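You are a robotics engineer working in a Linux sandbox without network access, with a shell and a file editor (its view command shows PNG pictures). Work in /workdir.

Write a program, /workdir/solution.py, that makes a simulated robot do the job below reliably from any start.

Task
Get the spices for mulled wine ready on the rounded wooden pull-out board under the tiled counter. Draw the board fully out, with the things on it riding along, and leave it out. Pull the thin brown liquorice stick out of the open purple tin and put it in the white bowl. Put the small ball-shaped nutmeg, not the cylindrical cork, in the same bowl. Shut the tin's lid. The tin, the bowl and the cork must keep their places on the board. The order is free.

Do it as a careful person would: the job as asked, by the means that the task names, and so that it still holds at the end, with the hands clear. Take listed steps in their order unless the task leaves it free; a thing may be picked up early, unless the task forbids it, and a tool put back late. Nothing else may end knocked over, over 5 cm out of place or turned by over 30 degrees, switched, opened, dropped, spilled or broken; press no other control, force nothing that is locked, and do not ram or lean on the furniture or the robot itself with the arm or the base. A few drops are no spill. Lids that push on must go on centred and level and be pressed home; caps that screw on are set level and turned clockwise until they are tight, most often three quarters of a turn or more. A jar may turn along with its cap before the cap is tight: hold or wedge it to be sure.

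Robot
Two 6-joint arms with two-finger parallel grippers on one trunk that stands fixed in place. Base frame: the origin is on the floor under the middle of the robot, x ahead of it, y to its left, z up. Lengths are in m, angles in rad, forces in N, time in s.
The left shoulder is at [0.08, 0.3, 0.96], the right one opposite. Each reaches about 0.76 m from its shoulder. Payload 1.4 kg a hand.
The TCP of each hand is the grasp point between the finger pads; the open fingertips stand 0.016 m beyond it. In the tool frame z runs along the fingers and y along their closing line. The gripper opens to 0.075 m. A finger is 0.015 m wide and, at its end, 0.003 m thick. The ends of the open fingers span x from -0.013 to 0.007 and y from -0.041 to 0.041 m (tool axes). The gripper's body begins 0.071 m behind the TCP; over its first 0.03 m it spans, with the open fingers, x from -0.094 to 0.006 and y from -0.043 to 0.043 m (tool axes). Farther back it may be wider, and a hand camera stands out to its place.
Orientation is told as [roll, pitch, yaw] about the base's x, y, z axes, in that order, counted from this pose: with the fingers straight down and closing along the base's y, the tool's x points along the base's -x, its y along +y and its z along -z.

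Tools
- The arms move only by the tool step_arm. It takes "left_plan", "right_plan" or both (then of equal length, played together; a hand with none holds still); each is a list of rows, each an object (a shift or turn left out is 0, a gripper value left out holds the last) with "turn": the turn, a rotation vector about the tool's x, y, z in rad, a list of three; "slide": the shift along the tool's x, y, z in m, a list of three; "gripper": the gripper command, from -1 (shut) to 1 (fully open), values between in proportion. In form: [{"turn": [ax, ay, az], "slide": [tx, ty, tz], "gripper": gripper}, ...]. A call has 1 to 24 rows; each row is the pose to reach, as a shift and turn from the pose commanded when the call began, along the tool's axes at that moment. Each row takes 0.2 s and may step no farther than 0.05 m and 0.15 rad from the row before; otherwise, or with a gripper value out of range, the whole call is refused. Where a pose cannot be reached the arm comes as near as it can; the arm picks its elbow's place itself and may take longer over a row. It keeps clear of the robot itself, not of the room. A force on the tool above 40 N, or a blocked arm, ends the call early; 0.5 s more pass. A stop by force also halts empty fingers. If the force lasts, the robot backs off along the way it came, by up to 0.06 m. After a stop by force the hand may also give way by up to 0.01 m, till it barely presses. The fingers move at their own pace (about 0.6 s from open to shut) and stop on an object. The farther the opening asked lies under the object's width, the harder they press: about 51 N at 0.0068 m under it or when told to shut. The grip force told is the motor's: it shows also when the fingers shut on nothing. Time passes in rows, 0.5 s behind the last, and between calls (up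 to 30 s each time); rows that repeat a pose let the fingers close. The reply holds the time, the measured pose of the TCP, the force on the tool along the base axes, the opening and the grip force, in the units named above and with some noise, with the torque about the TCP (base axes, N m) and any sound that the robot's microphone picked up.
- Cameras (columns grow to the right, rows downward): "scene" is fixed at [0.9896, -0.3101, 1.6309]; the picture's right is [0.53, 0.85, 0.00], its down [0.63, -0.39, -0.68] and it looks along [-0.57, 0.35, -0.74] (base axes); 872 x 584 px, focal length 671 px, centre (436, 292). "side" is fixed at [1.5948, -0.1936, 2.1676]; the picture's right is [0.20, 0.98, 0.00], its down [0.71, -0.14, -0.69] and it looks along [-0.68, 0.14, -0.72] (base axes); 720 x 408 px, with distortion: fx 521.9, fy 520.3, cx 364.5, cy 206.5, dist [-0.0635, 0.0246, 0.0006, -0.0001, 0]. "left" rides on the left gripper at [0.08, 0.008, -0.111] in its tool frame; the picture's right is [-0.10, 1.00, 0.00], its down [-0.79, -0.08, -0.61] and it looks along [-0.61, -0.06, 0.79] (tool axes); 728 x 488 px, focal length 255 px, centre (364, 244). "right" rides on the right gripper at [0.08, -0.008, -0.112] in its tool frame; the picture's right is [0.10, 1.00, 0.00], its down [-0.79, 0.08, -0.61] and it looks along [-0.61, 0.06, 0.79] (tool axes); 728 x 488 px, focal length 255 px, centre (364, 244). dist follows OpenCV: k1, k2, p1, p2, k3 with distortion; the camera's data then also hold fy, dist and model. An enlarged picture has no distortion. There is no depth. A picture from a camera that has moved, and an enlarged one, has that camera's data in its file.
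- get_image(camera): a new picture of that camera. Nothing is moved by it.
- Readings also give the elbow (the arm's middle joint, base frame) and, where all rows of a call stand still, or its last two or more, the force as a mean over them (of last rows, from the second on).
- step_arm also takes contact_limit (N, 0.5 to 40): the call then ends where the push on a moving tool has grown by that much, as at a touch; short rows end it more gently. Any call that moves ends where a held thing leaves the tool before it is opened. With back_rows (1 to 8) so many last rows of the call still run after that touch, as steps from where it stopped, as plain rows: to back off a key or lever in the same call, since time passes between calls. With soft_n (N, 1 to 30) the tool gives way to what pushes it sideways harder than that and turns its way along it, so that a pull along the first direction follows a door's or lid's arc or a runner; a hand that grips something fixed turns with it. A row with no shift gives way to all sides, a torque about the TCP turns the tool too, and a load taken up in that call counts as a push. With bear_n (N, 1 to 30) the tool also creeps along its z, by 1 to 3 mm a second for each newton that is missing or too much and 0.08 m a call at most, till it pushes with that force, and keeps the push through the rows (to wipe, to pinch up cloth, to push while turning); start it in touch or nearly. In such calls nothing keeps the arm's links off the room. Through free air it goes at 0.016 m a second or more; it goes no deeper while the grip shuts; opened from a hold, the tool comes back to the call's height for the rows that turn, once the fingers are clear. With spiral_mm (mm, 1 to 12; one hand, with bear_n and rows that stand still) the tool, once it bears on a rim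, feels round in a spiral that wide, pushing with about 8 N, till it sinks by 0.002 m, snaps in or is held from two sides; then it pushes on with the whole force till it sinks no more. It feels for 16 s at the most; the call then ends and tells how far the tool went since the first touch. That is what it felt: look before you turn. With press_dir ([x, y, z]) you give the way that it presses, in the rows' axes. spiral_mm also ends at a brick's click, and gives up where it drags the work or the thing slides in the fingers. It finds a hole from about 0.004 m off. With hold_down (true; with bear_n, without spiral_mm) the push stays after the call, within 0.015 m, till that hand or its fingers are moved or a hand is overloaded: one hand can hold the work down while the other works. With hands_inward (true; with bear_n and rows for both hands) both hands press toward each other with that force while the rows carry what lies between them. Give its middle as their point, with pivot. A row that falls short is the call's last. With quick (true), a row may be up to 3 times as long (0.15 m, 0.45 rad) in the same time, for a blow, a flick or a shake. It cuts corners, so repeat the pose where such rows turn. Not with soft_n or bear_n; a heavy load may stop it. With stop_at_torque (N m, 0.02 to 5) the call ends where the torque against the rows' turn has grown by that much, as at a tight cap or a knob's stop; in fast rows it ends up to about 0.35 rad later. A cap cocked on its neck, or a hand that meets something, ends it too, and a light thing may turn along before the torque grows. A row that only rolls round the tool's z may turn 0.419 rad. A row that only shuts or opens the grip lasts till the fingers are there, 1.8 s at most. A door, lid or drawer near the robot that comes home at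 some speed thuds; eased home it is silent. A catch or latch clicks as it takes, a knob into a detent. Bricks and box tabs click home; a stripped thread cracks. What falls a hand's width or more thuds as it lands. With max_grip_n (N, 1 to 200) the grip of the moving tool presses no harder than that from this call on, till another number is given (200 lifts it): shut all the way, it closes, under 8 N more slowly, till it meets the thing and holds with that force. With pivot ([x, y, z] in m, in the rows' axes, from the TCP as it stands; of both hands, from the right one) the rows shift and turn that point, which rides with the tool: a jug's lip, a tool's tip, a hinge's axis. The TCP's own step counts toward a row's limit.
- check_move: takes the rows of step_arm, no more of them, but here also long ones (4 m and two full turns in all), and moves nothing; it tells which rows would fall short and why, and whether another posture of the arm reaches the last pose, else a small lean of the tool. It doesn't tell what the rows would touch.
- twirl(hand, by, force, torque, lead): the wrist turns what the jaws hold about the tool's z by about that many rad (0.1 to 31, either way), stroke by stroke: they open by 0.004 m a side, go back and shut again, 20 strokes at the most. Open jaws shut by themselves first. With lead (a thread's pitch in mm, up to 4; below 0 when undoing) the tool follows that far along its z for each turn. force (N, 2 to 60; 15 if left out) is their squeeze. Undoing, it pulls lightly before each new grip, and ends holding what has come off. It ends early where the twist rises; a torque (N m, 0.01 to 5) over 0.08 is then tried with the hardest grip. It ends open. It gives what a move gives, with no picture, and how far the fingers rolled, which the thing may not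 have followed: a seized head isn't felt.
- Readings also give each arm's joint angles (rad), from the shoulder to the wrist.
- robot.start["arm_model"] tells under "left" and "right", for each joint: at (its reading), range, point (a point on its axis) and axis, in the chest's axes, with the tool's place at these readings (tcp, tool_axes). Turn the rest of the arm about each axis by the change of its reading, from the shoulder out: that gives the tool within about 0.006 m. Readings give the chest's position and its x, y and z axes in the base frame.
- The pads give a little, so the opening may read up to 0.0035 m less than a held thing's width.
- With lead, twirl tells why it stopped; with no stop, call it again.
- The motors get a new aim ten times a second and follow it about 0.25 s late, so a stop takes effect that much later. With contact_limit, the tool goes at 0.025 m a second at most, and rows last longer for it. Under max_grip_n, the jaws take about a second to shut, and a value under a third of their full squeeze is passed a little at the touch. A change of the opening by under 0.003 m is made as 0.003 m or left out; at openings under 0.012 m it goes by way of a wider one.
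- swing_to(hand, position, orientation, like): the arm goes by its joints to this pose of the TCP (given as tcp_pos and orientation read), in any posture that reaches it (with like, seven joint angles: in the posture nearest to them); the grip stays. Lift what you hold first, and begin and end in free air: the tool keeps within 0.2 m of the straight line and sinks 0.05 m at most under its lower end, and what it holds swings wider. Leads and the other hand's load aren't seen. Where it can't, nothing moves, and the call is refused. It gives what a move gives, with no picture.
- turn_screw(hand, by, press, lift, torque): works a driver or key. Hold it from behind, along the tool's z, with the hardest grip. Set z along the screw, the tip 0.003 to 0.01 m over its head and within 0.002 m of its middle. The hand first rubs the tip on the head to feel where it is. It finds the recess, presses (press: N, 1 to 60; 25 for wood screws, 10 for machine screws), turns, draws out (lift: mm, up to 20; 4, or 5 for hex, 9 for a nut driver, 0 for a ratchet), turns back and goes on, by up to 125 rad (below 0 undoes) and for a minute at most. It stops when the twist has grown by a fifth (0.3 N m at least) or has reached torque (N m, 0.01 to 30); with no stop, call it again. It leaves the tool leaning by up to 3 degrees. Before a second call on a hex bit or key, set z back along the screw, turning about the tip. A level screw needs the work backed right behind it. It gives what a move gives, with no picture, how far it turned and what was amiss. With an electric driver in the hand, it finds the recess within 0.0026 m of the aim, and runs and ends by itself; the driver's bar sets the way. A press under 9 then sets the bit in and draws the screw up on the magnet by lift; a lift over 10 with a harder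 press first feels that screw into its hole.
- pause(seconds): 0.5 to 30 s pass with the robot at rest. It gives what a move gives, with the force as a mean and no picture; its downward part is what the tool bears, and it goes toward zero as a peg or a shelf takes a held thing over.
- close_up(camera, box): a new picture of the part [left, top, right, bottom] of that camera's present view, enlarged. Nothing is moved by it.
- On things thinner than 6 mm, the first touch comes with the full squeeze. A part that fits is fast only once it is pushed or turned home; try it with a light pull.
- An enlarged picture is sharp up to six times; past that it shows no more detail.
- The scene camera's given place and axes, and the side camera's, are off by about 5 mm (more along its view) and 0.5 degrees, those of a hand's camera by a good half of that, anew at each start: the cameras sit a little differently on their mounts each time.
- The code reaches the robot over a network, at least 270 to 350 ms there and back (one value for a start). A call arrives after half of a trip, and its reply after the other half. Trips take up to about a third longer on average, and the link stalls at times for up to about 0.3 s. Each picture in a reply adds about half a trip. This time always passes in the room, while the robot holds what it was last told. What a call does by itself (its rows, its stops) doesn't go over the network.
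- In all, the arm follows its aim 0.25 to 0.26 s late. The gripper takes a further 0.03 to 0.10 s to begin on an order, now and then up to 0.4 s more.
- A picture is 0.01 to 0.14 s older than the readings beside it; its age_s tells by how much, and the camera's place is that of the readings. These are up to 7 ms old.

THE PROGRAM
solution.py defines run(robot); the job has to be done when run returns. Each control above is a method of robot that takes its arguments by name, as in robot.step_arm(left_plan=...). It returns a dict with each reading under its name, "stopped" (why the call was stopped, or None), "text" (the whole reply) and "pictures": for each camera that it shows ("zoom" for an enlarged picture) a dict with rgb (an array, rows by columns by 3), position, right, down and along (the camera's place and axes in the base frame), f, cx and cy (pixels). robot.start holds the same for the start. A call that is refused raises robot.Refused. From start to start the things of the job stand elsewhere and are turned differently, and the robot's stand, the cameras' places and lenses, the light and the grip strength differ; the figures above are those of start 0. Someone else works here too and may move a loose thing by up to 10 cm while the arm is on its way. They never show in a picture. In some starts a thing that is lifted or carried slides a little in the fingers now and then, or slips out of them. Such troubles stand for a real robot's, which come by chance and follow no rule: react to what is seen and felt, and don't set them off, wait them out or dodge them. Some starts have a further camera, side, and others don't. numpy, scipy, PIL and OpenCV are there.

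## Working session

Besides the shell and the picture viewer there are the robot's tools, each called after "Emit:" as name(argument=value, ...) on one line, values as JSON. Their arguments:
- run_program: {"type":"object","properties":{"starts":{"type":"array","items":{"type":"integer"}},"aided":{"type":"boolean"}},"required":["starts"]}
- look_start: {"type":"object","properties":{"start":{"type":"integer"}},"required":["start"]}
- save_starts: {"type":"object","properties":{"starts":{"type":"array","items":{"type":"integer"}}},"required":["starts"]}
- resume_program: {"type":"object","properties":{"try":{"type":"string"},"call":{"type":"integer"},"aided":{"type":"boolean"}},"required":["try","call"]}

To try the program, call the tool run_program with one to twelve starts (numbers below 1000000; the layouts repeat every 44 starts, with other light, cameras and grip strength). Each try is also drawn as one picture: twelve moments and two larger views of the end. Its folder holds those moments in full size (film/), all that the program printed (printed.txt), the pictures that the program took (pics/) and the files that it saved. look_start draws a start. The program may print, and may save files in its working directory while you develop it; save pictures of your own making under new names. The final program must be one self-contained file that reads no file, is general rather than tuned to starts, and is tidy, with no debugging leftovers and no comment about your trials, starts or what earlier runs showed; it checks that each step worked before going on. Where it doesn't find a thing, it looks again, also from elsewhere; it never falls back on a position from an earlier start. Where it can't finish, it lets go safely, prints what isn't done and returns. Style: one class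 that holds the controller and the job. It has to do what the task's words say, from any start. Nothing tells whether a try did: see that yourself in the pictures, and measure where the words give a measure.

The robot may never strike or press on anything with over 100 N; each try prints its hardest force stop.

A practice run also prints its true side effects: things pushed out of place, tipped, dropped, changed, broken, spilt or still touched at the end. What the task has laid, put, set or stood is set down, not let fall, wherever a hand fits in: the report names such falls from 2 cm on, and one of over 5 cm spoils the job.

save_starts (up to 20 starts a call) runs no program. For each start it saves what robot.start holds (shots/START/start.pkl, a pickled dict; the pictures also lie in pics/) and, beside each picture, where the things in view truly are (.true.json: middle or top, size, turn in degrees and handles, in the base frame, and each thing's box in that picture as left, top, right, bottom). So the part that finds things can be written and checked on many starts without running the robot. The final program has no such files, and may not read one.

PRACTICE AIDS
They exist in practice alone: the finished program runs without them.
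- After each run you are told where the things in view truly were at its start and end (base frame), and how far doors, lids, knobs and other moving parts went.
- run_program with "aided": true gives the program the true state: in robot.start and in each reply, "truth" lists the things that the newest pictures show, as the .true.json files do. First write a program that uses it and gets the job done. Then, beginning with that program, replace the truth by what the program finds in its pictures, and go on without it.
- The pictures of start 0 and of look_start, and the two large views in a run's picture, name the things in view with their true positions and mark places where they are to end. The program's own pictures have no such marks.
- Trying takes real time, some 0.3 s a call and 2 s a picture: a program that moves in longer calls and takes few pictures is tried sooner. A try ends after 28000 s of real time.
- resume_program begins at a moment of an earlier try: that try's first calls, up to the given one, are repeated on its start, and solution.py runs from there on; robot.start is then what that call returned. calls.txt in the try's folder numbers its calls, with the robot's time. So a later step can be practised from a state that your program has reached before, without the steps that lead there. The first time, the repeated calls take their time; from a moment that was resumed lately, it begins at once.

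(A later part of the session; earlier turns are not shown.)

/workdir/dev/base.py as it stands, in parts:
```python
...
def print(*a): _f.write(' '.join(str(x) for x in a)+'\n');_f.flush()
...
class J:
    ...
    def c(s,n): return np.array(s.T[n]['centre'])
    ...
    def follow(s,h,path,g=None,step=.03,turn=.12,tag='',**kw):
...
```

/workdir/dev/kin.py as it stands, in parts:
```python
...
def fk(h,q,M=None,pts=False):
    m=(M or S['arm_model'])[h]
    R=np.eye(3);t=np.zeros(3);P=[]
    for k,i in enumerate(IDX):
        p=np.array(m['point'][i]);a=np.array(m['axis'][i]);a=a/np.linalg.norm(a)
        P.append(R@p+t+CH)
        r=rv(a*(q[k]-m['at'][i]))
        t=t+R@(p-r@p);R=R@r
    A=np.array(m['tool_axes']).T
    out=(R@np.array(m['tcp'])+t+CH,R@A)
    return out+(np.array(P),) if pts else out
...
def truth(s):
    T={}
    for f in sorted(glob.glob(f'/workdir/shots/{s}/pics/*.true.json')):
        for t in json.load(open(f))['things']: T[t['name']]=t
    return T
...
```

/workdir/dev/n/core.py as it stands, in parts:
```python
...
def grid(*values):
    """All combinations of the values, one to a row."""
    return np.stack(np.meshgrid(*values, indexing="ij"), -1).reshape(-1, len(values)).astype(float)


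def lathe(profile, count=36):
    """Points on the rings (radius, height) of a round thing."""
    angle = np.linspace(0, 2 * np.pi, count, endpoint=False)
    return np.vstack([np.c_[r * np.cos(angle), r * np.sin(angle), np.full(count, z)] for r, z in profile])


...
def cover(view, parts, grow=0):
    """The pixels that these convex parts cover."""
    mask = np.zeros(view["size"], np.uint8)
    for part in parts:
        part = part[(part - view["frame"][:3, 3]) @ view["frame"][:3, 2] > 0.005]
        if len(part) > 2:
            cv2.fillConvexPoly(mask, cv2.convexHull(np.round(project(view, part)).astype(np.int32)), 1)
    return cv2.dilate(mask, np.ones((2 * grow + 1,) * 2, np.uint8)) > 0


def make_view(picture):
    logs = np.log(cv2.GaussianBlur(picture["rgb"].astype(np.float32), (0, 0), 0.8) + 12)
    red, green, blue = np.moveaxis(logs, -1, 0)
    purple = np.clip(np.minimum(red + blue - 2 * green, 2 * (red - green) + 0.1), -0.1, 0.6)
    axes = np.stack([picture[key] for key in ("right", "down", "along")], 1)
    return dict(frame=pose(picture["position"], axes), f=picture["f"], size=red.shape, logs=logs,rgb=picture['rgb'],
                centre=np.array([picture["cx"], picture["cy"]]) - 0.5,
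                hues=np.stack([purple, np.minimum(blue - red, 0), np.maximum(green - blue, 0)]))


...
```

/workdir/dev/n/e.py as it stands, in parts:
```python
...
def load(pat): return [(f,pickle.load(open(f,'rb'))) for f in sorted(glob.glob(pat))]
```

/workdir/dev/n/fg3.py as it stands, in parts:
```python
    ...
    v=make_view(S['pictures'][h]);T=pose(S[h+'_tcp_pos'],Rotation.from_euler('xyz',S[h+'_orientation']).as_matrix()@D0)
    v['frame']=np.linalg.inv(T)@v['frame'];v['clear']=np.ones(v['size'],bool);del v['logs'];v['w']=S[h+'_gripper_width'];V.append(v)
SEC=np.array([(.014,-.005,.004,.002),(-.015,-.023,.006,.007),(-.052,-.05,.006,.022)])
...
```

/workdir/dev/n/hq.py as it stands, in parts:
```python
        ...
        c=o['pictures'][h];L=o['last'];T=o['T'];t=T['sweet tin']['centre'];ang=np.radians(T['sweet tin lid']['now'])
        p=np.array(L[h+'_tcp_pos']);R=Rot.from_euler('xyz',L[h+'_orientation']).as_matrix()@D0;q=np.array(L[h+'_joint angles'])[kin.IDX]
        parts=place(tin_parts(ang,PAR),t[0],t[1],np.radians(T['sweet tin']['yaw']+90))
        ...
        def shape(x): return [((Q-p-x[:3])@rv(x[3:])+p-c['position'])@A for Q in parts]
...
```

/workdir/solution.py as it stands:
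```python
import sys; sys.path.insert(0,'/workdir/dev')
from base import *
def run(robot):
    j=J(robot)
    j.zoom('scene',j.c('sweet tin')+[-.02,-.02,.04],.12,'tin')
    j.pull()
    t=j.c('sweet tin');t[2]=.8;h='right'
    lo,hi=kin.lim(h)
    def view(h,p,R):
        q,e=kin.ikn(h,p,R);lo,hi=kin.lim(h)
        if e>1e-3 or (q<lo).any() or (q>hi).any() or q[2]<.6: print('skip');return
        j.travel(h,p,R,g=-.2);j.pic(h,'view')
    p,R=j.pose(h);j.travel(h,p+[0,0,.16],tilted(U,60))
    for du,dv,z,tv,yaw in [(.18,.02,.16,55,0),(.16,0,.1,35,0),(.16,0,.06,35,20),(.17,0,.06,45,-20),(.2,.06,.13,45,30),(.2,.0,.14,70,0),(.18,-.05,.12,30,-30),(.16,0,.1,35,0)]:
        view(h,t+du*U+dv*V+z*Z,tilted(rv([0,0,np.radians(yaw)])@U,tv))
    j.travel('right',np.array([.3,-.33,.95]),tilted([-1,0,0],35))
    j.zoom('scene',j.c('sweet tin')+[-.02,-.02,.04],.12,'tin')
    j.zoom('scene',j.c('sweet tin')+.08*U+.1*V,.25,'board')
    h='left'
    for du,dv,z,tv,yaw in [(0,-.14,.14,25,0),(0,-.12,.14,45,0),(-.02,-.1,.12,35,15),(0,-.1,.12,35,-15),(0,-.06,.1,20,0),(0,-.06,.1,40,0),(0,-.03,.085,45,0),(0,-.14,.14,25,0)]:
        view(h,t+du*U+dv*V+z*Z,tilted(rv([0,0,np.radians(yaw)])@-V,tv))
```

View /workdir/dev/a.png

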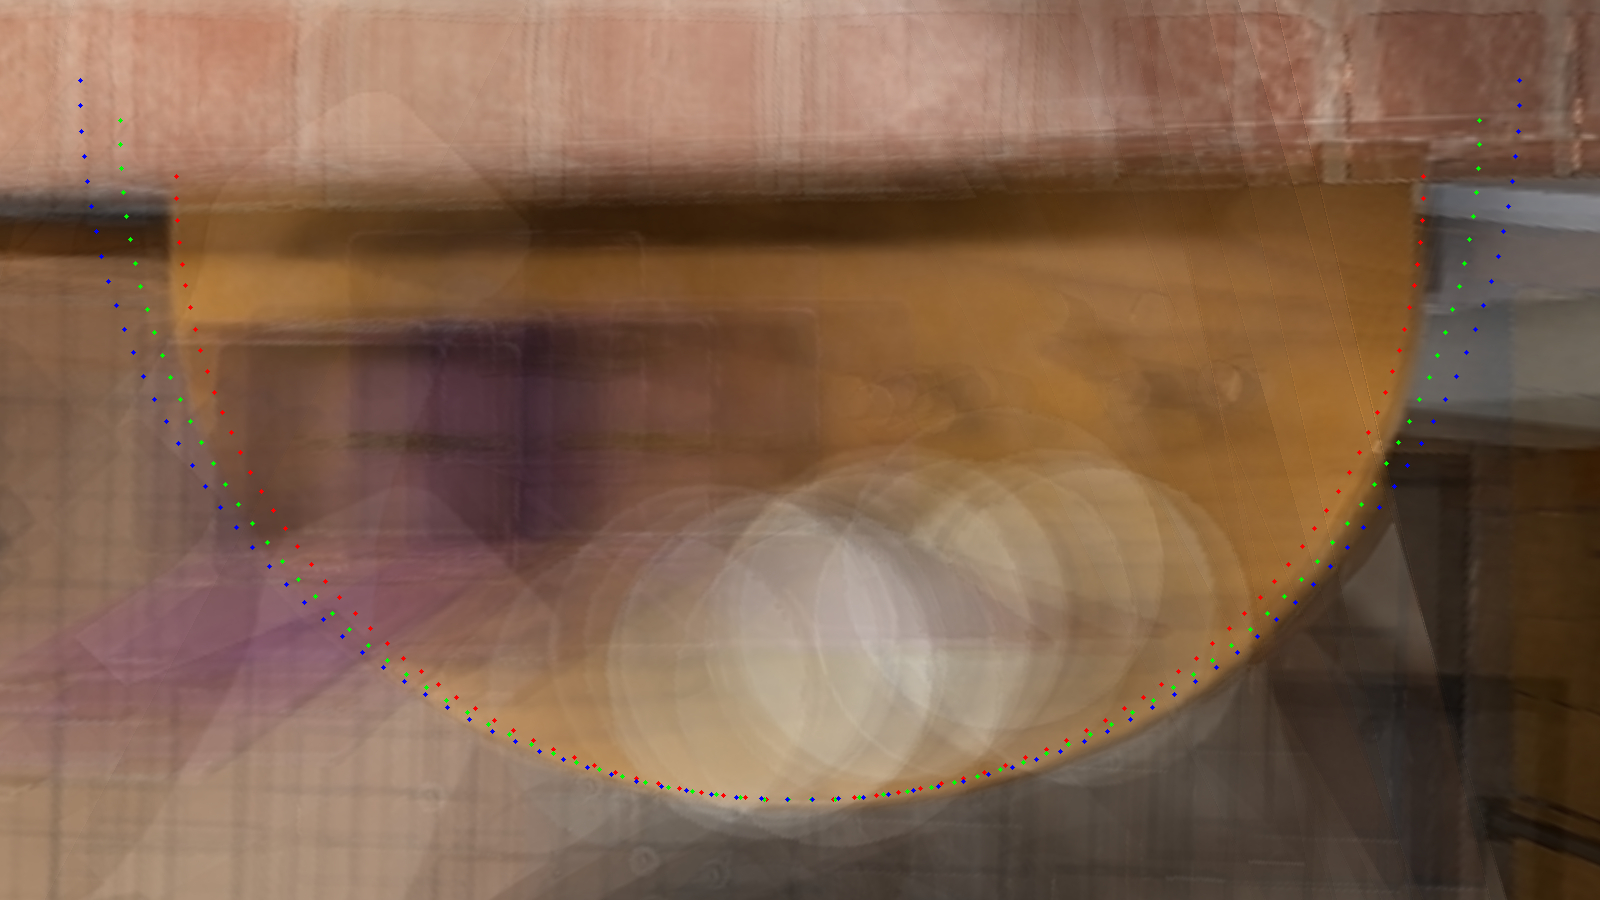

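```bash
cd /workdir/dev/n; grep -n -B2 -A14 "lid" /workdir/runs/006_start0/solution.py | sed -n 1,40p; python3 - <<'E'
from core import *
import pickle,sys
sys.path.insert(0,'..');import kin
o=pickle.load(open('/workdir/runs/007_start4/o001.pkl','rb'));print([k for k in o], o['text'][:200])
S=pickle.load(open('/workdir/shots/0/start.pkl','rb'));v=make_view(S['pictures']['scene'])
def on(px,z):
    d=v['frame'][:3,:3]@np.r_[(np.array(px)-v['centre'])/v['f'],1];c=v['frame'][:3,3];return (c+d*(z-c[2])/d[2]).round(3)
for z in(.89,.87):print([on(p,z) for p in((537,128),(44,219),(66,303),(288,153))])
print(on((540,160),.83),on((540,160),.8))
for q in ([-.55,-.1,1.9,1.1,1.57,0],[-.55,0,1.7,1.2,1.57,0],[-.6,-.1,1.8,1.15,1.57,0]):
    p,R,P=kin.fk('left',np.array(q),pts=True);print(p,np.degrees(np.arccos(-R[2,2])),P[2],P[3],p+R@[.08,0,-.111])
E
```

```text
18-    p,R=j.pose(h);j.go(h,p+[0,0,.09]-.03*V,R,step=.015);j.pic(h);print(j.T['liquorice root'])
19-    j.go(h,p+[0,0,.1]-.15*V,R,step=.02);j.pic(h);print(j.T['liquorice root'])
20:    h='right';piv=np.array(j.T['sweet tin lid']['pivot']);R=tilted(U,55)
21-    def at(a,off): 
22-        a=np.radians(a);return piv+.085*(-U*np.cos(a)+Z*np.sin(a))+off*(U*np.sin(a)+Z*np.cos(a))-.016*R[:,2]
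23-    j.travel(h,at(110,.08),R,g=-1);j.fix(h)
24-    j.go(h,*j.rd(h,at(110,.03),R));j.fix(h)
25-    for a in list(range(110,0,-10))+[0,-4,-8]:
26-        j.go(h,*j.rd(h,at(a,.008),R),step=.008)
27-        if a in(60,20):j.zoom('scene',t,.12)
28-    p,R=j.pose(h);j.go(h,p+[0,0,.05]+.06*U,R);j.fix(h,0);j.zoom('scene',t,.12,'shut')
['stopped', 'text', 'taken', 'truth', 'pictures', 'last', 'T', 'tag'] taken
[array([0.153, 0.437, 0.89 ]), array([-0.068, -0.421,  0.89 ]), array([ 0.146, -0.429,  0.89 ]), array([-0.025, -0.003,  0.89 ])]
[array([0.13 , 0.457, 0.87 ]), array([-0.096, -0.424,  0.87 ]), array([ 0.124, -0.432,  0.87 ]), array([-0.052,  0.005,  0.87 ])]
[0.176 0.435 0.83 ] [0.145 0.463 0.8  ]
[0.282 0.436 0.982] 13.830150461421406 [0.055 0.297 1.223] [0.27  0.429 1.225] [0.193 0.382 1.07 ]
[0.303 0.449 1.008] 13.830150461421432 [0.077 0.31  1.224] [0.291 0.442 1.252] [0.214 0.395 1.097]
[0.284 0.453 1.008] 16.69597100352753 [0.055 0.296 1.223] [0.262 0.438 1.251] [0.194 0.392 1.091]
```

```bash
cd /workdir/dev/n; cat > job.py <<'E'
"""Gets the spices for mulled wine ready on the pull-out board.

The scene camera places models of the counter, the board, the tin and the bowl. Each hand's camera is matched
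to the same models, which tells how the arm's joints differ from their readings. All grips and paths are then
chosen by reach and by clearance from these models. Poses are 4 x 4 matrices; lengths are in m, angles in rad.
"""
import cv2
import numpy as np
from numpy.linalg import inv, norm
from scipy.ndimage import map_coordinates
from scipy.spatial.transform import Rotation

X, Y, Z = np.eye(3)
HANDS = ("right", "left")
JOINTS = [0, 1, 3, 4, 5, 6]
PARKED = np.array([-0.55, -0.1, 1.9, 1.1, 1.57, 0.0])
JOINT_DOUBT = np.r_[np.radians([1.2, 1.5, 1.5, 3, 2, 2]), 0.008, 0.008, 0.004]
JOINT_PLAY = np.r_[np.radians([0.15, 0.15, 0.15, 0.4, 0.4, 0.5]), 0, 0, 0]

# Sections through the hand, in tool axes: z, least x, greatest x, and the thickness or the half width.
FINGER = [(0.016, -0.003, 0.004, 0.004), (-0.015, -0.025, 0.006, 0.0086), (-0.052, -0.049, 0.006, 0.024),
          (-0.071, -0.092, 0.006, 0.024)]
HAND_BLOCKS = [[(-0.071, -0.094, 0.008, 0.046), (-0.105, -0.094, 0.008, 0.046)],
               [(-0.105, -0.074, -0.014, 0.03), (-0.19, -0.074, -0.014, 0.03)],
               [(-0.106, -0.014, 0.065, 0.01), (-0.126, -0.014, 0.065, 0.01)],
               [(-0.1, 0.065, 0.1, 0.022), (-0.135, 0.065, 0.1, 0.022)]]
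LINK_RADIUS = 0.05

# The furniture and the vessels. Their frames lie in the board's top, with x toward the board's front.
BOARD_TOP, BOARD_THICKNESS, BOARD_FRONT = 0.8, 0.028, np.array([0.277, 0.315])
BOARD_OUT = 0.175
COUNTER_HEIGHTS = (0.05, 0.1)
TIN_HALF, TIN_HEIGHT, TIN_FLOOR = np.array([0.055, 0.07]), 0.064, 0.004
HINGE, LID_THICKNESS, LID_OPEN = np.array([0.056, 0, 0.066]), 0.006, np.radians(110)
BOWL_PROFILE = [(0.035, 0), (0.048, 0.012), (0.064, 0.03), (0.071, 0.046), (0.075, 0.061)]
BOWL_RADIUS, BOWL_HEIGHT, BOWL_DEPTH = 0.073, 0.061, 0.057

# The loose things as capsules along their frame's x: half length and radius; then the opening that takes them.
CAPSULES = {"stick": (0.0375, 0.005), "nutmeg": (0.001, 0.0105), "cork": (0.011, 0.0115)}
OPENINGS = {"stick": 0.026, "nutmeg": 0.046}

PURPLE, GREY, WOOD, WHITE = range(4)
HUES = {"tin": PURPLE, "bowl": WHITE, "board": WOOD, "counter": WHITE}
# By how much a surface outshines a brown thing on it, as weights of log red, green and blue.
BACKDROPS = {"tin": (1.5, -3.5, 2.5), "bowl": (0.0, 0.0, 1.2), "board": (0.5, 3.0, -3.0)}


def pose(place=(0, 0, 0), axes=np.eye(3)):
    place = np.asarray(place, float)
    frame = np.zeros(np.broadcast_shapes(place.shape[:-1], axes.shape[:-2]) + (4, 4))
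    frame[..., :3, :3], frame[..., :3, 3], frame[..., 3, 3] = axes, place, 1
    return frame


def turn(axis, angle):
    vector = np.asarray(angle, float)[..., None] * axis
    return pose(axes=Rotation.from_rotvec(vector.reshape(-1, 3)).as_matrix().reshape(vector.shape + (3,)))


def turn_vector(frame):
    return Rotation.from_matrix(frame[..., :3, :3].reshape(-1, 3, 3)).as_rotvec().reshape(frame.shape[:-2] + (3,))


def pointing(heading, tilt, lean=0.0):
    """Tool axes with the fingers tilted from straight down toward a heading, the camera behind them."""
    return turn(Z, heading) @ turn(Y, np.pi - np.asarray(tilt)) @ turn(X, lean)


def apply(frame, points):
    return points @ frame[..., :3, :3].swapaxes(-1, -2) + frame[..., None, :3, 3]


def unit(vector):
    return vector / (norm(vector, axis=-1, keepdims=True) + 1e-12)


def grid(*values):
    """All combinations of the values, one to a row."""
    return np.stack(np.meshgrid(*values, indexing="ij"), -1).reshape(-1, len(values)).astype(float)


def lathe(profile, count=36):
    """Points on the rings (radius, height) of a round thing."""
    angle = np.linspace(0, 2 * np.pi, count, endpoint=False)
    return np.vstack([np.c_[r * np.cos(angle), r * np.sin(angle), np.full(count, z)] for r, z in profile])


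def rounded_box(half, heights, radius=0.0065):
    corners = grid((-1, 1), (-1, 1), heights) * np.append(half - radius, 1)
    return (corners[:, None] + lathe([(radius, 0)], 8)).reshape(-1, 3)


def box_distance(points, centre, half):
    beyond = np.abs(points - centre) - half
    return norm(np.maximum(beyond, 0), axis=-1) + np.minimum(beyond.max(-1), 0)


def skin(corners, spacing):
    """Points all over a block that is given by its 2 x 2 x 2 corners."""
    for axis in range(3):
        length = norm(np.diff(corners, axis=axis), axis=-1).max()
        share = np.linspace(0, 1, int(length / spacing[axis]) + 2)
        corners = np.moveaxis(np.tensordot(np.c_[1 - share, share], corners, (1, axis)), 0, axis)
    outer = np.ones(corners.shape[:3], bool)
    outer[1:-1, 1:-1, 1:-1] = False
    return corners[outer]


def finger_blocks(opening):
    return [np.array([(x, side * (opening / 2 + y), z) for z, x0, x1, thick in FINGER[k:k + 2]
                      for x in (x0, x1) for y in (0, thick)]) for k in range(3) for side in (1, -1)]


def hand_blocks():
    return [np.array([(x, y, z) for z, x0, x1, half in block for x in (x0, x1) for y in (-half, half)])
            for block in HAND_BLOCKS]


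def make_view(picture):
    """A picture as its camera, its log colours and a map for each hue."""
    logs = np.log(cv2.GaussianBlur(picture["rgb"].astype(np.float32), (0, 0), 0.8) + 12)
    red, green, blue = np.moveaxis(logs, -1, 0)
    purple = np.clip(np.minimum(red + blue - 2 * green, 2 * (red - green) + 0.1), -0.1, 0.6)
    axes = np.stack([picture[key] for key in ("right", "down", "along")], 1)
    return {"frame": pose(picture["position"], axes), "f": picture["f"], "logs": logs,
            "centre": np.array([picture["cx"], picture["cy"]]) - 0.5, "clear": np.ones(red.shape, bool),
            "hues": np.stack([purple, np.minimum(blue - red, 0), np.maximum(green - blue, 0), blue / 2])}


def project(view, points):
    local = (points - view["frame"][:3, 3]) @ view["frame"][:3, :3]
    return local[..., :2] / np.maximum(local[..., 2:], 0.005) * view["f"] + view["centre"]


def sample(image, pixels, layer=None):
    where = [pixels[..., 1], pixels[..., 0]]
    if layer is not None:
        where.insert(0, np.broadcast_to(layer, pixels.shape[:-1]))
    return map_coordinates(image, where, order=0 if image.dtype == bool else 1)


def cover(view, parts, grow=0):
    """The pixels that these convex parts cover."""
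    mask = np.zeros(view["clear"].shape, np.uint8)
    for part in parts:
        part = part[(part - view["frame"][:3, 3]) @ view["frame"][:3, 2] > 0.005]
        if len(part) > 2:
            cv2.fillConvexPoly(mask, cv2.convexHull(np.round(project(view, part)).astype(np.int32)), 1)
    return cv2.dilate(mask, np.ones((2 * grow + 1,) * 2, np.uint8)) > 0


def outline(view, parts, hues, others=()):
    """Points on the outline of convex parts, their outward normals in the picture, and their hues."""
    found = []
    for k, (part, hue) in enumerate(zip(parts, hues)):
        pixels = project(view, part)
        ring = cv2.convexHull(pixels.astype(np.float32), returnPoints=False)[:, 0]
        ring = np.append(ring, ring[0])
        sides = np.diff(pixels[ring], axis=0)
        run = np.append(0, np.cumsum(norm(sides, axis=1)))
        marks = np.arange(0, run[-1], 5)
        points = np.stack([np.interp(marks, run, values) for values in part[ring].T], 1)
        normals = unit(sides[np.searchsorted(run, marks, "right") - 1, ::-1] * [1, -1])
        at = project(view, points)
        keep = ~sample(cover(view, [*parts[:k], *parts[k + 1:], *others], 2), at)
        keep &= (np.abs(at - view["centre"]) < np.array(view["clear"].shape[::-1]) / 2 + 60).all(1)
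        found.append((points[keep], normals[keep], np.full(keep.sum(), hue)))
    return [np.concatenate(column) for column in zip(*found)]


def contrast(view, pixels, normals, hues, reach):
    """By how much the hue drops across these edge points, and which of them are in sight."""
    inner, outer = pixels - reach * normals, pixels + reach * normals
    seen = sample(view["clear"], inner) & sample(view["clear"], outer)
    return (sample(view["hues"], inner, hues) - sample(view["hues"], outer, hues)) * seen, seen


class Job:
    """The controller of both arms, and the job."""

    def __init__(self, robot):
        self.robot, self.state = robot, robot.start
        self.random = np.random.default_rng(0)
        self.chest = pose(self.state["chest position"], np.transpose(self.state["chest axes"]))
        self.fixed_cameras = [name for name in ("scene", "side") if name in robot.start["pictures"]]
        self.camera_shift = {name: np.zeros(3) for name in robot.start["pictures"]}
        self.error = {hand: np.zeros(9) for hand in HANDS}
        self.doubt = {hand: np.diag(JOINT_DOUBT ** 2) for hand in HANDS}
        self.frames = {}
        self.things = {}
        self.whereabouts = {"stick": "tin", "nutmeg": "board"}
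        self.lid = LID_OPEN
        self.held = None
        self.working = None

    # Kinematics

    def joints(self, hand):
        return np.array(self.state[hand + "_joint angles"])[JOINTS]

    def opening(self, hand):
        return self.state[hand + "_gripper_width"]

    def chain(self, hand, joints, corrected=True):
        """The tool's pose, and a point on each joint's axis with that axis."""
        model, error = self.robot.start["arm_model"][hand], self.error[hand] * corrected
        frame = np.broadcast_to(pose(error[6:]) @ self.chest, joints.shape[:-1] + (4, 4))
        points, axes = [], []
        for k, index in enumerate(JOINTS):
            point, axis = np.array(model["point"][index]), unit(np.array(model["axis"][index]))
            points.append(frame[..., :3, :3] @ point + frame[..., :3, 3])
            axes.append(frame[..., :3, :3] @ axis)
            frame = frame @ pose(point) @ turn(axis, joints[..., k] + error[k] - model["at"][index]) @ pose(-point)
        return frame @ pose(model["tcp"], np.transpose(model["tool_axes"])), np.stack(points, -2), np.stack(axes, -2)

    def tool(self, hand):
        return self.chain(hand, self.joints(hand))[0]

    def base(self, hand):
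        return self.chain(hand, PARKED)[1][0]

    def limits(self, hand):
        low, high = np.array(self.robot.start["arm_model"][hand]["range"])[JOINTS].T
        low[2] = 0.55
        return low, high

    def solve(self, hand, tools, guess):
        """Joint angles for tool poses, and how far these stay from the limits (below 0: out of reach)."""
        low, high = self.limits(hand)
        joints = np.broadcast_to(guess, tools.shape[:-2] + (6,))
        for _ in range(16):
            tool, points, axes = self.chain(hand, joints)
            miss = np.concatenate([(tools - tool)[..., :3, 3], 0.2 * turn_vector(tools @ tool.swapaxes(-1, -2))], -1)
            if np.abs(miss).max() < 1e-4:
                break
            slopes = np.concatenate([np.cross(axes, tool[..., None, :3, 3] - points), 0.2 * axes], -1)
            step = np.linalg.solve(slopes @ slopes.swapaxes(-1, -2) + 1e-4 * np.eye(6), slopes @ miss[..., None])[..., 0]
            joints = np.clip(joints + step / np.maximum(2 * np.abs(step).max(-1, keepdims=True), 1), low, high)
        slack = np.minimum(joints - low, high - joints).min(-1) - 0.04
        return joints, np.where(norm(miss, axis=-1) < 1e-3, slack, -1)

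    # The models of the room and of the arms

    def lid_frame(self):
        return self.frames["tin"] @ pose(HINGE) @ turn(Y, self.lid) @ pose(-TIN_HALF[0] * X)

    def parts(self, *names):
        """The convex parts of those named things that have been found."""
        board = lathe([(1, 0), (1, -BOARD_THICKNESS)], 72) * np.append(BOARD_FRONT, 1)
        shapes = {"tin": rounded_box(TIN_HALF, (0, TIN_HEIGHT)), "bowl": lathe(BOWL_PROFILE),
                  "board": np.vstack([board[board[:, 0] >= 0], board[board[:, 0] >= 0] * [0, 1, 1] - 0.15 * X]),
                  "counter": grid((-0.3, 0), np.linspace(-0.5, 0.5, 11), COUNTER_HEIGHTS)}
        parts = [apply(self.frames[name], shapes[name]) for name in names if name in self.frames]
        if "tin" in names and "tin" in self.frames:
            parts.append(apply(self.lid_frame(), rounded_box(TIN_HALF + [0.001, 0], (0, LID_THICKNESS))))
        return parts

    def arm_parts(self, hand):
        tool, points, _ = self.chain(hand, self.joints(hand))
        ball = lathe([(0.6, -0.8), (1, 0), (0.6, 0.8)], 8) * LINK_RADIUS
        links = [np.vstack([a + ball, b + ball]) for a, b in zip(points[1:-1], points[2:])]
        return [apply(tool, block) for block in finger_blocks(self.opening(hand)) + hand_blocks()], links

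    def inside_edge(self, points):
        """How far points lie within the board's edge, seen from above."""
        local = apply(inv(self.frames["board"]), points)[..., :2]
        return (1 - norm(np.maximum(local, [0, -np.inf]) / BOARD_FRONT, axis=-1)) * BOARD_FRONT.mean()

    def thing_distance(self, name, points):
        half, radius = CAPSULES[name]
        return box_distance(apply(inv(self.things[name]), points), 0, half * X) - radius

    def distance(self, points):
        """How far points are from the nearest obstacle."""
        tin, bowl, counter = (apply(inv(self.frames[name]), points) for name in ("tin", "bowl", "counter"))
        across, above = norm(bowl[..., :2], axis=-1), bowl[..., 2] - BOWL_HEIGHT
        gaps = [np.maximum(box_distance(tin, 0, [*TIN_HALF, TIN_HEIGHT]),
                           -box_distance(tin, (TIN_FLOOR + 1) * Z, [*TIN_HALF - 0.002, 1])),
                box_distance(apply(inv(self.lid_frame()), points), LID_THICKNESS / 2 * Z, [*TIN_HALF, LID_THICKNESS / 2]),
                np.where(above > 0, np.hypot(across - BOWL_RADIUS, above),
                         np.abs(np.hypot(across / BOWL_RADIUS, above / BOWL_DEPTH) - 1) * 0.065) - 0.003,
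                np.maximum(-self.inside_edge(points), np.abs(tin[..., 2] + BOARD_THICKNESS / 2) - BOARD_THICKNESS / 2),
                box_distance(counter, [-1, 0, -1], [1, 2, 1 + COUNTER_HEIGHTS[1]]),
                box_distance(points - self.chest[:3, 3], [0, 0, -0.5], [0.14, 0.44, 0.425])]
        return np.min(gaps + [self.thing_distance(name, points) for name in self.things], axis=0)

    def clearance(self, hand, joints, opening, touching=False, thin=1):
        """How far the arm stays from all obstacles. When touching, the fingertips and their load don't count."""
        points = np.vstack([skin(block.reshape(2, 2, 2, 3), (0.005, 0.02, 0.03)) for block in finger_blocks(opening)]
                           + [skin(block.reshape(2, 2, 2, 3), (0.02, 0.02, 0.02)) for block in hand_blocks()])
        points = points[points[:, 2] < -0.012] if touching else points
        tool, pivots, _ = self.chain(hand, joints)
        forearm = np.array([[0.5, 0.5, 0], [0.25, 0.75, 0], [0, 1, 0], [0, 0, 1]]) @ pivots[..., 2:5, :]
        gaps = [self.distance(apply(tool, points[::thin])), self.distance(forearm) - LINK_RADIUS]
        if self.held and not touching:
            name, grasp = self.held
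            gaps.append(self.distance(apply(tool @ grasp, self.spine(name))) - CAPSULES[name][1])
        return np.concatenate(gaps, -1).min(-1)

    @staticmethod
    def spine(name):
        return np.outer(np.linspace(-1, 1, 9), CAPSULES[name][0] * X)

    def rest_height(self, name, where, frames):
        """The height of a thing's middle when it lies there."""
        half, radius = CAPSULES[name]
        if where == "bowl":
            ends = apply(inv(self.frames["bowl"]) @ frames, self.spine(name))
            across = np.minimum(norm(ends[..., :2], axis=-1).max(-1) / (BOWL_RADIUS - 0.003 - radius), 1)
            return BOARD_TOP + BOWL_HEIGHT - (BOWL_DEPTH - 0.003 - radius) * np.sqrt(1 - across ** 2)
        if where == "tin":
            return BOARD_TOP + radius + (TIN_FLOOR if self.lid > 0.5 else HINGE[2] + LID_THICKNESS)
        return BOARD_TOP + radius + half * (name == "cork")

    # Planning

    def choose(self, hand, routes, bonus, opening, enough=0.015, touching=True):
        """The best of these routes (rows of tool poses): its merit, its index and its joint angles."""
        best, order = (-np.inf, None, None), np.argsort(-bonus, kind="stable")
        for start in range(0, len(order), 150):
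            some = order[start:start + 150]
            if best[0] > bonus[some[0]] + enough:
                break
            joints, slack = self.solve(hand, routes[some, 0], np.array([0.3, 0.6, 1.6, 0.3, 1.4, 0]))
            some, joints = some[slack > 0], joints[slack > 0]
            if len(some):
                joints, slack = self.solve(hand, routes[some], joints[:, None])
                reached = slack.min(1) > 0
                some, joints, slack = some[reached], joints[reached], slack.min(1)[reached]
            if len(some):
                gap = self.clearance(hand, joints, opening, touching).min(1)
                merit = bonus[some] + np.minimum(gap, enough) - 0.015 * np.maximum(0.15 - slack, 0)
                merit[gap < -0.004] = -np.inf
                k = np.argmax(merit)
                best = max(best, (merit[k], some[k], joints[k]), key=lambda choice: choice[0])
        return best

    @staticmethod
    def from_above(tools, lift):
        return pose(np.outer([lift, lift * 0.6, lift * 0.3, 0], Z)) @ tools[:, None]

    def plan_grasp(self, hand, name, frame, where):
        """The merit of the best way down to a thing, and that route."""
        if name == "stick":
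            headings, leans, along = np.add.outer([0, np.pi], [-0.25, 0, 0.25]).ravel(), range(-3, 4), range(-2, 3)
        else:
            headings, leans, along = np.arange(24) * np.pi / 12, range(-1, 2), [0]
        heading, tilt, lean, along = (grid(headings, range(9), leans, along) * [1, 0.125, 0.14, 0.01]).T
        tools = frame @ pose(np.outer(along, X)) @ pointing(heading, tilt, lean) @ pose([0.002, 0, -0.008])
        tips = apply(tools, np.vstack(finger_blocks(OPENINGS[name])[:2]))[..., 2].min(1)
        floor = frame[2, 3] - CAPSULES[name][1]
        tools[:, 2, 3] += floor - 0.001 - tips if name == "stick" else np.maximum(floor + 0.002 - tips, 0)
        bonus = -0.008 * np.abs(tilt - 0.35) - 0.016 * np.abs(lean) - 0.1 * np.abs(along)
        bonus -= 0.012 * np.abs(np.sin(heading)) * (name == "stick")
        routes = self.from_above(tools, 0.08 if where == "tin" else 0.06)
        merit, k, _ = self.choose(hand, routes, bonus, OPENINGS[name])
        return merit, None if k is None else routes[k]

    def set_downs(self, name, frame, tool, where, spots):
        """Ways to set a thing down at these spots: its frames there, the tool's routes, and how plain each is."""
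        pitches = (-0.2, 0, 0.2) if name == "stick" else np.linspace(-0.6, 0.6, 7)
        index, yaw, pitch = grid(range(len(spots)), np.linspace(-np.pi, np.pi, 24, endpoint=False), pitches).T
        level = pose(spots[index.astype(int)]) @ turn(Z, yaw)
        frames = level @ pose(axes=frame[:3, :3])
        frames[:, 2, 3] = self.rest_height(name, where, frames)
        level[:, 2, 3] = frames[:, 2, 3] + 0.004 + CAPSULES[name][0] * np.abs(pitch)
        tools = level @ turn(tool[:3, 1], pitch) @ pose(-frame[:3, 3]) @ tool
        bonus = -0.001 * np.abs(yaw) - (0.025 if name == "stick" else 0.003) * np.abs(pitch)
        return frames, self.from_above(tools, 0.06), bonus

    def plan_into_bowl(self, hand, name, frame, tool):
        centre = self.frames["bowl"][:3, 3]
        spots = centre + np.vstack([0 * X, lathe([(0.018, 0)], 8)])
        frames, routes, bonus = self.set_downs(name, frame, tool, "bowl", spots)
        bonus -= 0.1 * norm((frames[:, :3, 3] - centre)[:, :2], axis=1)
        for other in set(self.things) - {name}:
            gap = self.thing_distance(other, apply(frames, self.spine(name))).min(1) - CAPSULES[name][1]
            bonus += np.minimum(gap - 0.006, 0)
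        merit, k, _ = self.choose(hand, routes, bonus, 2 * CAPSULES[name][1] + 0.012)
        return (merit, None, None) if k is None else (merit, routes[k], frames[k])

    def plan_relay(self, hand, name, frame, tool):
        """A free spot on the board where this hand can set a thing down for the other one."""
        spots = apply(self.frames["board"], grid(np.arange(-0.12, 0.26, 0.02), np.arange(-0.28, 0.28, 0.02), [0.025]))
        other = HANDS[hand == "right"]
        reach = np.maximum(*(norm((spots - self.base(arm))[:, :2], axis=1) for arm in HANDS))
        spots = spots[(self.distance(spots) > 0.024) & (self.inside_edge(spots) > 0.035) & (reach < 0.68)]
        spots = spots[box_distance(apply(inv(self.frames["tin"]), spots), 0, [*TIN_HALF, 1]) > 0]
        spots = spots[norm(spots - self.frames["bowl"][:3, 3], axis=1) > BOWL_RADIUS + 0.02]
        frames, routes, bonus = self.set_downs(name, frame, tool, "board", spots)
        spines = apply(frames, self.spine(name))
        bonus += 0.3 * np.minimum(self.inside_edge(spines).min(1) - 0.05, 0)
        bonus += np.minimum(self.distance(spines + 0.015 * Z).min(1) - 0.02, 0)
        bonus -= 0.06 * np.maximum(norm((frames[:, :3, 3] - self.base(other))[:, :2], axis=1) - 0.5, 0)
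        best = (-np.inf, None, None)
        for _ in range(12):
            merit, k, _ = self.choose(hand, routes, bonus, OPENINGS[name], 0.02)
            if k is None or merit < best[0]:
                break
            lid, self.lid = self.lid, 0.0
            merit += min(self.plan_grasp(other, name, frames[k], "board")[0] - 0.01, 0)
            self.lid = lid
            best = max(best, (merit, routes[k], frames[k]), key=lambda choice: choice[0])
            far = norm(apply(frames, self.spine(name)) - spines[k], axis=-1).max(1) > 0.04
            frames, routes, bonus, spines = frames[far], routes[far], bonus[far], spines[far]
        return best

    # Motion

    def play(self, hand, path, pace):
        """Moves the arm along a path of joint angles, by at most pace in a row."""
        def resample(joints, run, count):
            return np.stack([np.interp(np.linspace(0, run[-1], count + 1), run, angles) for angles in joints.T], 1)

        path = np.vstack([self.joints(hand), path])
        path = resample(path, np.arange(len(path)), 8 * len(path) + 24)
        tools = self.chain(hand, path, False)[0]
        steps = inv(tools[:-1]) @ tools[1:]
        run = np.append(0, np.cumsum(np.maximum(norm(steps[:, :3, 3], axis=1) / pace, norm(turn_vector(steps), axis=1) / 0.12)))
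        tools = self.chain(hand, resample(path, run, int(run[-1]) + 1), False)[0]
        for start in range(0, len(tools) - 1, 24):
            moves = inv(tools[start]) @ tools[start + 1:start + 25]
            self.step(hand, [{"slide": move[:3, 3].tolist(), "turn": turn_vector(move).tolist()} for move in moves])
            if self.state["stopped"]:
                raise RuntimeError(f"the {hand} arm was stopped: {self.state['stopped']}")

    def step(self, hand, rows, **options):
        self.state = self.robot.step_arm(**{hand + "_plan": rows}, **options)

    def grip(self, hand, opening, force=200):
        self.step(hand, [{"gripper": 2 * opening / 0.075 - 1}], max_grip_n=force)

    def slide(self, hand, *tools, pace=0.012):
        """Moves the tool through these poses in straight lines."""
        path = [self.tool(hand)]
        for tool in tools:
            move = inv(path[-1]) @ tool
            share = np.linspace(0, 1, int(norm(move[:3, 3]) / 0.02) + 2)[1:]
            path.extend(path[-1] @ pose(np.outer(share, move[:3, 3])) @ turn(turn_vector(move), share))
        self.play(hand, self.solve(hand, np.array(path[1:]), self.joints(hand))[0], pace)

    def settle(self, hand, tool, within=0.002):
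        """Makes up for the arm's lag till the tool is at this pose."""
        for _ in range(3):
            miss = inv(self.tool(hand)) @ tool
            if norm(miss[:3, 3]) < within and norm(turn_vector(miss)) < 0.03:
                break
            self.slide(hand, tool)

    def travel(self, hand, goal):
        """Takes the arm to these joint angles on a curve that keeps clear; a load stays low and over the board."""
        start, share = self.joints(hand), np.linspace(0, 1, 22)[1:, None]
        line = start + share * (goal - start)
        bends = np.hstack([3 * share * (1 - share) ** 2, 3 * share ** 2 * (1 - share)])
        margin = 0.02 if self.held else 0.03 + 0.03 * (np.trace(self.doubt[hand]) > 0.5 * (JOINT_DOUBT ** 2).sum())
        low, high = self.limits(hand)
        best = np.zeros((2, 6))
        for spread in (0, 0.35, 0.25, 0.2, 0.15, 0.1, 0.07, 0.05):
            tries = best + spread * self.random.normal(size=(40 if spread else 1, 2, 6)) * [1, 1, 1, 1.5, 1, 0.7]
            tries[0] = best
            paths = np.clip(line + bends @ tries, low, high)
            gaps = self.clearance(hand, paths, self.opening(hand), thin=3)
            places = self.chain(hand, paths)[0][..., :3, 3]
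            cost = 3000 * (np.maximum(margin - gaps, 0) ** 2).sum(1) + 0.05 * norm(tries, axis=2).sum(1)
            if self.held:
                cost += 3 * places[..., 2].mean(1) + np.maximum(0.04 - self.inside_edge(places), 0).sum(1)
            k = np.argmin(cost)
            best = tries[k]
            if not self.held and gaps[k].min() >= min(margin, gaps[k, 0], gaps[k, -1]):
                break
        if gaps[k].min() < min(0, gaps[k, 0]):
            raise RuntimeError(f"no clear path for the {hand} arm")
        self.play(hand, paths[k], 0.02 if self.held else 0.035)

    def approach(self, hand, tool):
        """Brings the tool to a pose in free air, after the other arm has made room."""
        if self.working != hand:
            self.park()
        self.working = hand
        goal = self.choose(hand, tool[None, None], np.zeros(1), 0.0)[2]
        if goal is None:
            raise RuntimeError(f"the {hand} hand can't get there")
        self.travel(hand, goal[0])
        self.settle(hand, tool, 0.004)

    def park(self):
        if self.working:
            self.travel(self.working, PARKED)
        self.working = None

    # Seeing

    def align(self, view, edges, twists, spread):
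        """Moves an outline along twists till it lies on the picture's edges.

        Gives the shift along each twist, its covariance, and how many points lie on an edge and are in sight.
        """
        points, normals, hues = edges
        motion = twists[:, :3] + np.cross(twists[:, 3:], points[:, None])
        stiffness, root = inv(spread), np.linalg.cholesky(spread)

        def pixels(shifts):
            return project(view, points + np.tensordot(shifts, motion, (-1, 1)))

        shift = np.zeros(len(twists))
        for scale, reach in ((1, 14), (0.7, 12), (0.4, 9), (0.2, 6), (0.1, 4)):
            tries = np.vstack([shift, shift + scale * self.random.normal(size=(400, len(shift))) @ root.T])
            merit = np.clip(contrast(view, pixels(tries), normals, hues, reach)[0], -0.1, 0.35).sum(1)
            shift = tries[np.argmax(merit - 0.1 * (tries @ stiffness * tries).sum(1))]
        for reach in (10, 6, 4, 3, 2, 2):
            at, offsets = pixels(shift), np.arange(-2 * reach, 2 * reach + 1)
            slopes = ((pixels(shift + 1e-4 * np.eye(len(shift))) - at) * normals).sum(-1) / 1e-4
            drop, seen = contrast(view, at + offsets[:, None, None] * normals, normals, hues, 1.5 + reach / 4)
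            weight, seen = np.maximum(drop, 0) ** 3, seen[2 * reach]
            peak = offsets[(weight * np.exp(-0.5 * (offsets / reach) ** 2)[:, None]).argmax(0)]
            weight *= np.abs(offsets[:, None] - peak) <= 3
            miss = offsets @ weight / (weight.sum(0) + 1e-9)
            trust = np.minimum(weight.max(0) / 0.25 ** 3, 1) * seen
            for _ in range(5):
                pull = slopes * trust / (1 + (2 * miss / reach) ** 2) ** 2 / (3 * reach)
                firmness = pull @ slopes.T + stiffness
                change = np.linalg.solve(firmness, pull @ miss - stiffness @ shift)
                shift, miss = shift + change, miss - change @ slopes
        return shift, inv(firmness), ((np.abs(miss) < 2.5) & (trust > 0.2)).sum(), max(seen.sum(), 60)

    def edges(self, view, *names):
        parts = [(part, HUES[name]) for name in names for part in self.parts(name)]
        others = {"tin", "bowl", "counter" if "board" in names else "tin"} - set(names)
        edges = outline(view, *zip(*parts), self.parts(*others))
        if names[0] in ("board", "counter"):
            front = apply(inv(self.frames[names[0]]), edges[0])[:, 0] > (0.02 if names[0] == "board" else -0.001)
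            edges = [column[front] for column in edges]
        return edges

    def fit(self, view, name, guesses, spread, least=0.45):
        """Finds where a modelled thing stands, starting from each guess; spread is in its x, y and yaw."""
        known, best = self.frames.get(name), (0, None, 0)
        for guess in guesses:
            self.frames[name] = guess
            twists = np.array([[*guess[:3, 0], 0, 0, 0], [*guess[:3, 1], 0, 0, 0], [*np.cross(guess[:3, 3], Z), *Z]])
            (x, y, yaw), _, hits, seen = self.align(view, self.edges(view, name), twists, np.diag(spread) ** 2)
            if hits > least * seen and hits > best[0]:
                best = (hits, guess @ pose([x, y, 0]) @ turn(Z, yaw))
        del self.frames[name]
        if best[0] or known is not None:
            self.frames[name] = best[1] if best[0] else known
        return best[0] > 0

    def picture(self, camera, around=None):
        """A view from a camera where it is believed to be; a fixed one is enlarged round the given points."""
        if camera in HANDS or around is None:
            view = make_view(self.robot.get_image(camera=camera)["pictures"][camera])
        else:
            whole = make_view(self.robot.start["pictures"][camera])
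            pixels, size = project(whole, around), whole["clear"].shape[::-1]
            low, high = pixels.min(0) - 15, pixels.max(0) + 15
            half = np.minimum(((high - low) / size).max(), 1) * np.array(size) / 2
            middle = np.clip((low + high) / 2, half, size - half)
            box = [int(value) for value in (*(middle - half), *(middle + half))]
            view = make_view(self.robot.close_up(camera=camera, box=box)["pictures"]["zoom"])
        view["frame"] = view["frame"] @ pose(self.camera_shift[camera])
        if camera in HANDS:
            view["frame"] = self.tool(camera) @ inv(self.chain(camera, self.joints(camera), False)[0]) @ view["frame"]
        for hand in HANDS:
            blocks, links = self.arm_parts(hand)
            view["clear"] &= ~cover(view, blocks[:7] if hand == camera else blocks + links, 3 if hand == camera else 8)
        return view

    def look(self, camera, around=None):
        """A view that agrees with the models, or None. The scene camera moves the models, the others follow."""
        view = self.picture(camera, np.vstack(self.parts("tin", "bowl")) if around is None else around)
        if camera == "scene":
            self.fit(view, "tin", [self.frames["tin"]], (0.01, 0.01, 0.05), 0.55)
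            self.fit(view, "bowl", [self.frames["bowl"]], (0.015, 0.015, 0.001), 0.55)
            return view
        if camera in HANDS:
            before, points, axes = self.chain(camera, self.joints(camera))
            twists = -np.vstack([np.c_[np.cross(points, axes), axes], np.eye(6)[:3]])
            spread = self.doubt[camera] + np.diag(JOINT_PLAY ** 2)
        else:
            twists, spread = -np.c_[view["frame"][:3, :3].T, np.zeros((3, 3))], 0.02 ** 2 * np.eye(3)
        shift, doubt, hits, seen = self.align(view, self.edges(view, "tin", "bowl"), twists, spread)
        view["matched"] = hits > 0.55 * seen
        if view["matched"] and camera in HANDS:
            self.error[camera], self.doubt[camera] = self.error[camera] + shift, doubt
            view["frame"] = self.tool(camera) @ inv(before) @ view["frame"]
        elif view["matched"]:
            self.camera_shift[camera] += shift
            view["frame"] = view["frame"] @ pose(shift)
        return view if view["matched"] or camera in HANDS else None

    def peer(self, hand, target, side=0.0):
        """Takes a hand's camera to where it sees a point well, and looks."""
        toward = target - self.base(hand)
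        swing, tilt, away = grid(np.linspace(-1.2, 1.2, 13), np.linspace(0.3, 1.1, 9), (0.13, 0.16, 0.19, 0.22, 0.25)).T
        tools = pose(target) @ pointing(np.arctan2(toward[1], toward[0]) + swing, tilt) @ pose(-0.02 * X - np.outer(away, Z))
        bonus = -0.02 * np.abs(swing - side) - 0.02 * np.abs(tilt - 0.55) - 0.1 * away
        k = self.choose(hand, tools[:, None], bonus, self.opening(hand), 0.055, False)[1]
        if k is None:
            raise RuntimeError(f"the {hand} hand finds no place to look from")
        self.approach(hand, tools[k])
        return self.look(hand)

    def calibrate(self, hand, count):
        """Looks at the tin from several sides till that many views have matched the models."""
        for side in (0.0, 0.5, -0.5, 0.25, -0.25, 0.8):
            count -= self.peer(hand, self.frames["tin"][:3, 3] + 0.04 * Z, side)["matched"]
            if count == 0:
                return
        raise RuntimeError(f"the {hand} camera doesn't make out the tin")

    def centre_camera(self, hand):
        """Finds from the fingers in its picture how a hand's camera sits on its mount."""
        view = make_view(self.robot.start["pictures"][hand])
        tool = self.chain(hand, self.joints(hand), False)[0]
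        edges = outline(view, [apply(tool, block) for block in finger_blocks(self.opening(hand))[:4]], [GREY] * 4)
        twists = -np.c_[view["frame"][:3, :3].T, np.zeros((3, 3))]
        shift, _, hits, seen = self.align(view, edges, twists, 0.003 ** 2 * np.eye(3))
        self.camera_shift[hand] = shift * (hits > 0.25 * seen)

    def surface(self, view, name, where):
        """The pixels in which the tin's floor or lid, the bowl's inside or the bare board is in sight."""
        box, lid = self.parts("tin")
        bowl, = self.parts("bowl")
        if where == "board":
            board, = self.parts("board")
            shown, hiding = board[board[:, 2] > BOARD_TOP - 0.01], [box, lid, bowl] + self.parts("counter")
            if "cork" in self.things and name != "cork":
                hiding.append(lathe([(0.014, -0.023), (0.014, 0.023)], 12) + self.things["cork"][:3, 3])
        elif where == "bowl":
            shown, hiding = bowl[bowl[:, 2] > bowl[:, 2].max() - 0.001], [lid]
        elif self.lid > 0.5:
            shown, hiding = box[box[:, 2] > BOARD_TOP + 0.01], [lid]
        else:
            shown, hiding = lid, []
        return view["clear"] & ~cv2.dilate(np.uint8(~cover(view, [shown]) | cover(view, hiding)), np.ones((5, 5))).astype(bool)

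    @staticmethod
    def evidence(view, shade, surface, frames, half, radius):
        """How well the outline of a capsule shows at each of these frames: from -0.4 to 0.6, 0 where hidden."""
        ends = np.linspace(0, 2 * np.pi, 12 if radius > 0.008 else 8, endpoint=False)
        sides = grid(np.linspace(-1, 1, int(half / 0.0025) + 2)[1:-1], (-np.pi / 2, np.pi / 2))
        along, angle = np.vstack([np.c_[np.sign(np.cos(ends)), ends], sides]).T[:, None, :, None]
        centre, axis = frames[:, None, :3, 3], frames[:, None, :3, 0]
        ray = unit(centre - view["frame"][:3, 3])
        across = unit(np.cross(axis, ray))
        outward = np.cos(angle) * np.cross(ray, across) + np.sin(angle) * across
        inner, outer = (project(view, centre + half * along * axis + r * outward) for r in (radius - 0.004, radius + 0.0045))
        drop = np.clip(sample(shade, outer) - sample(shade, inner), 0, 1)
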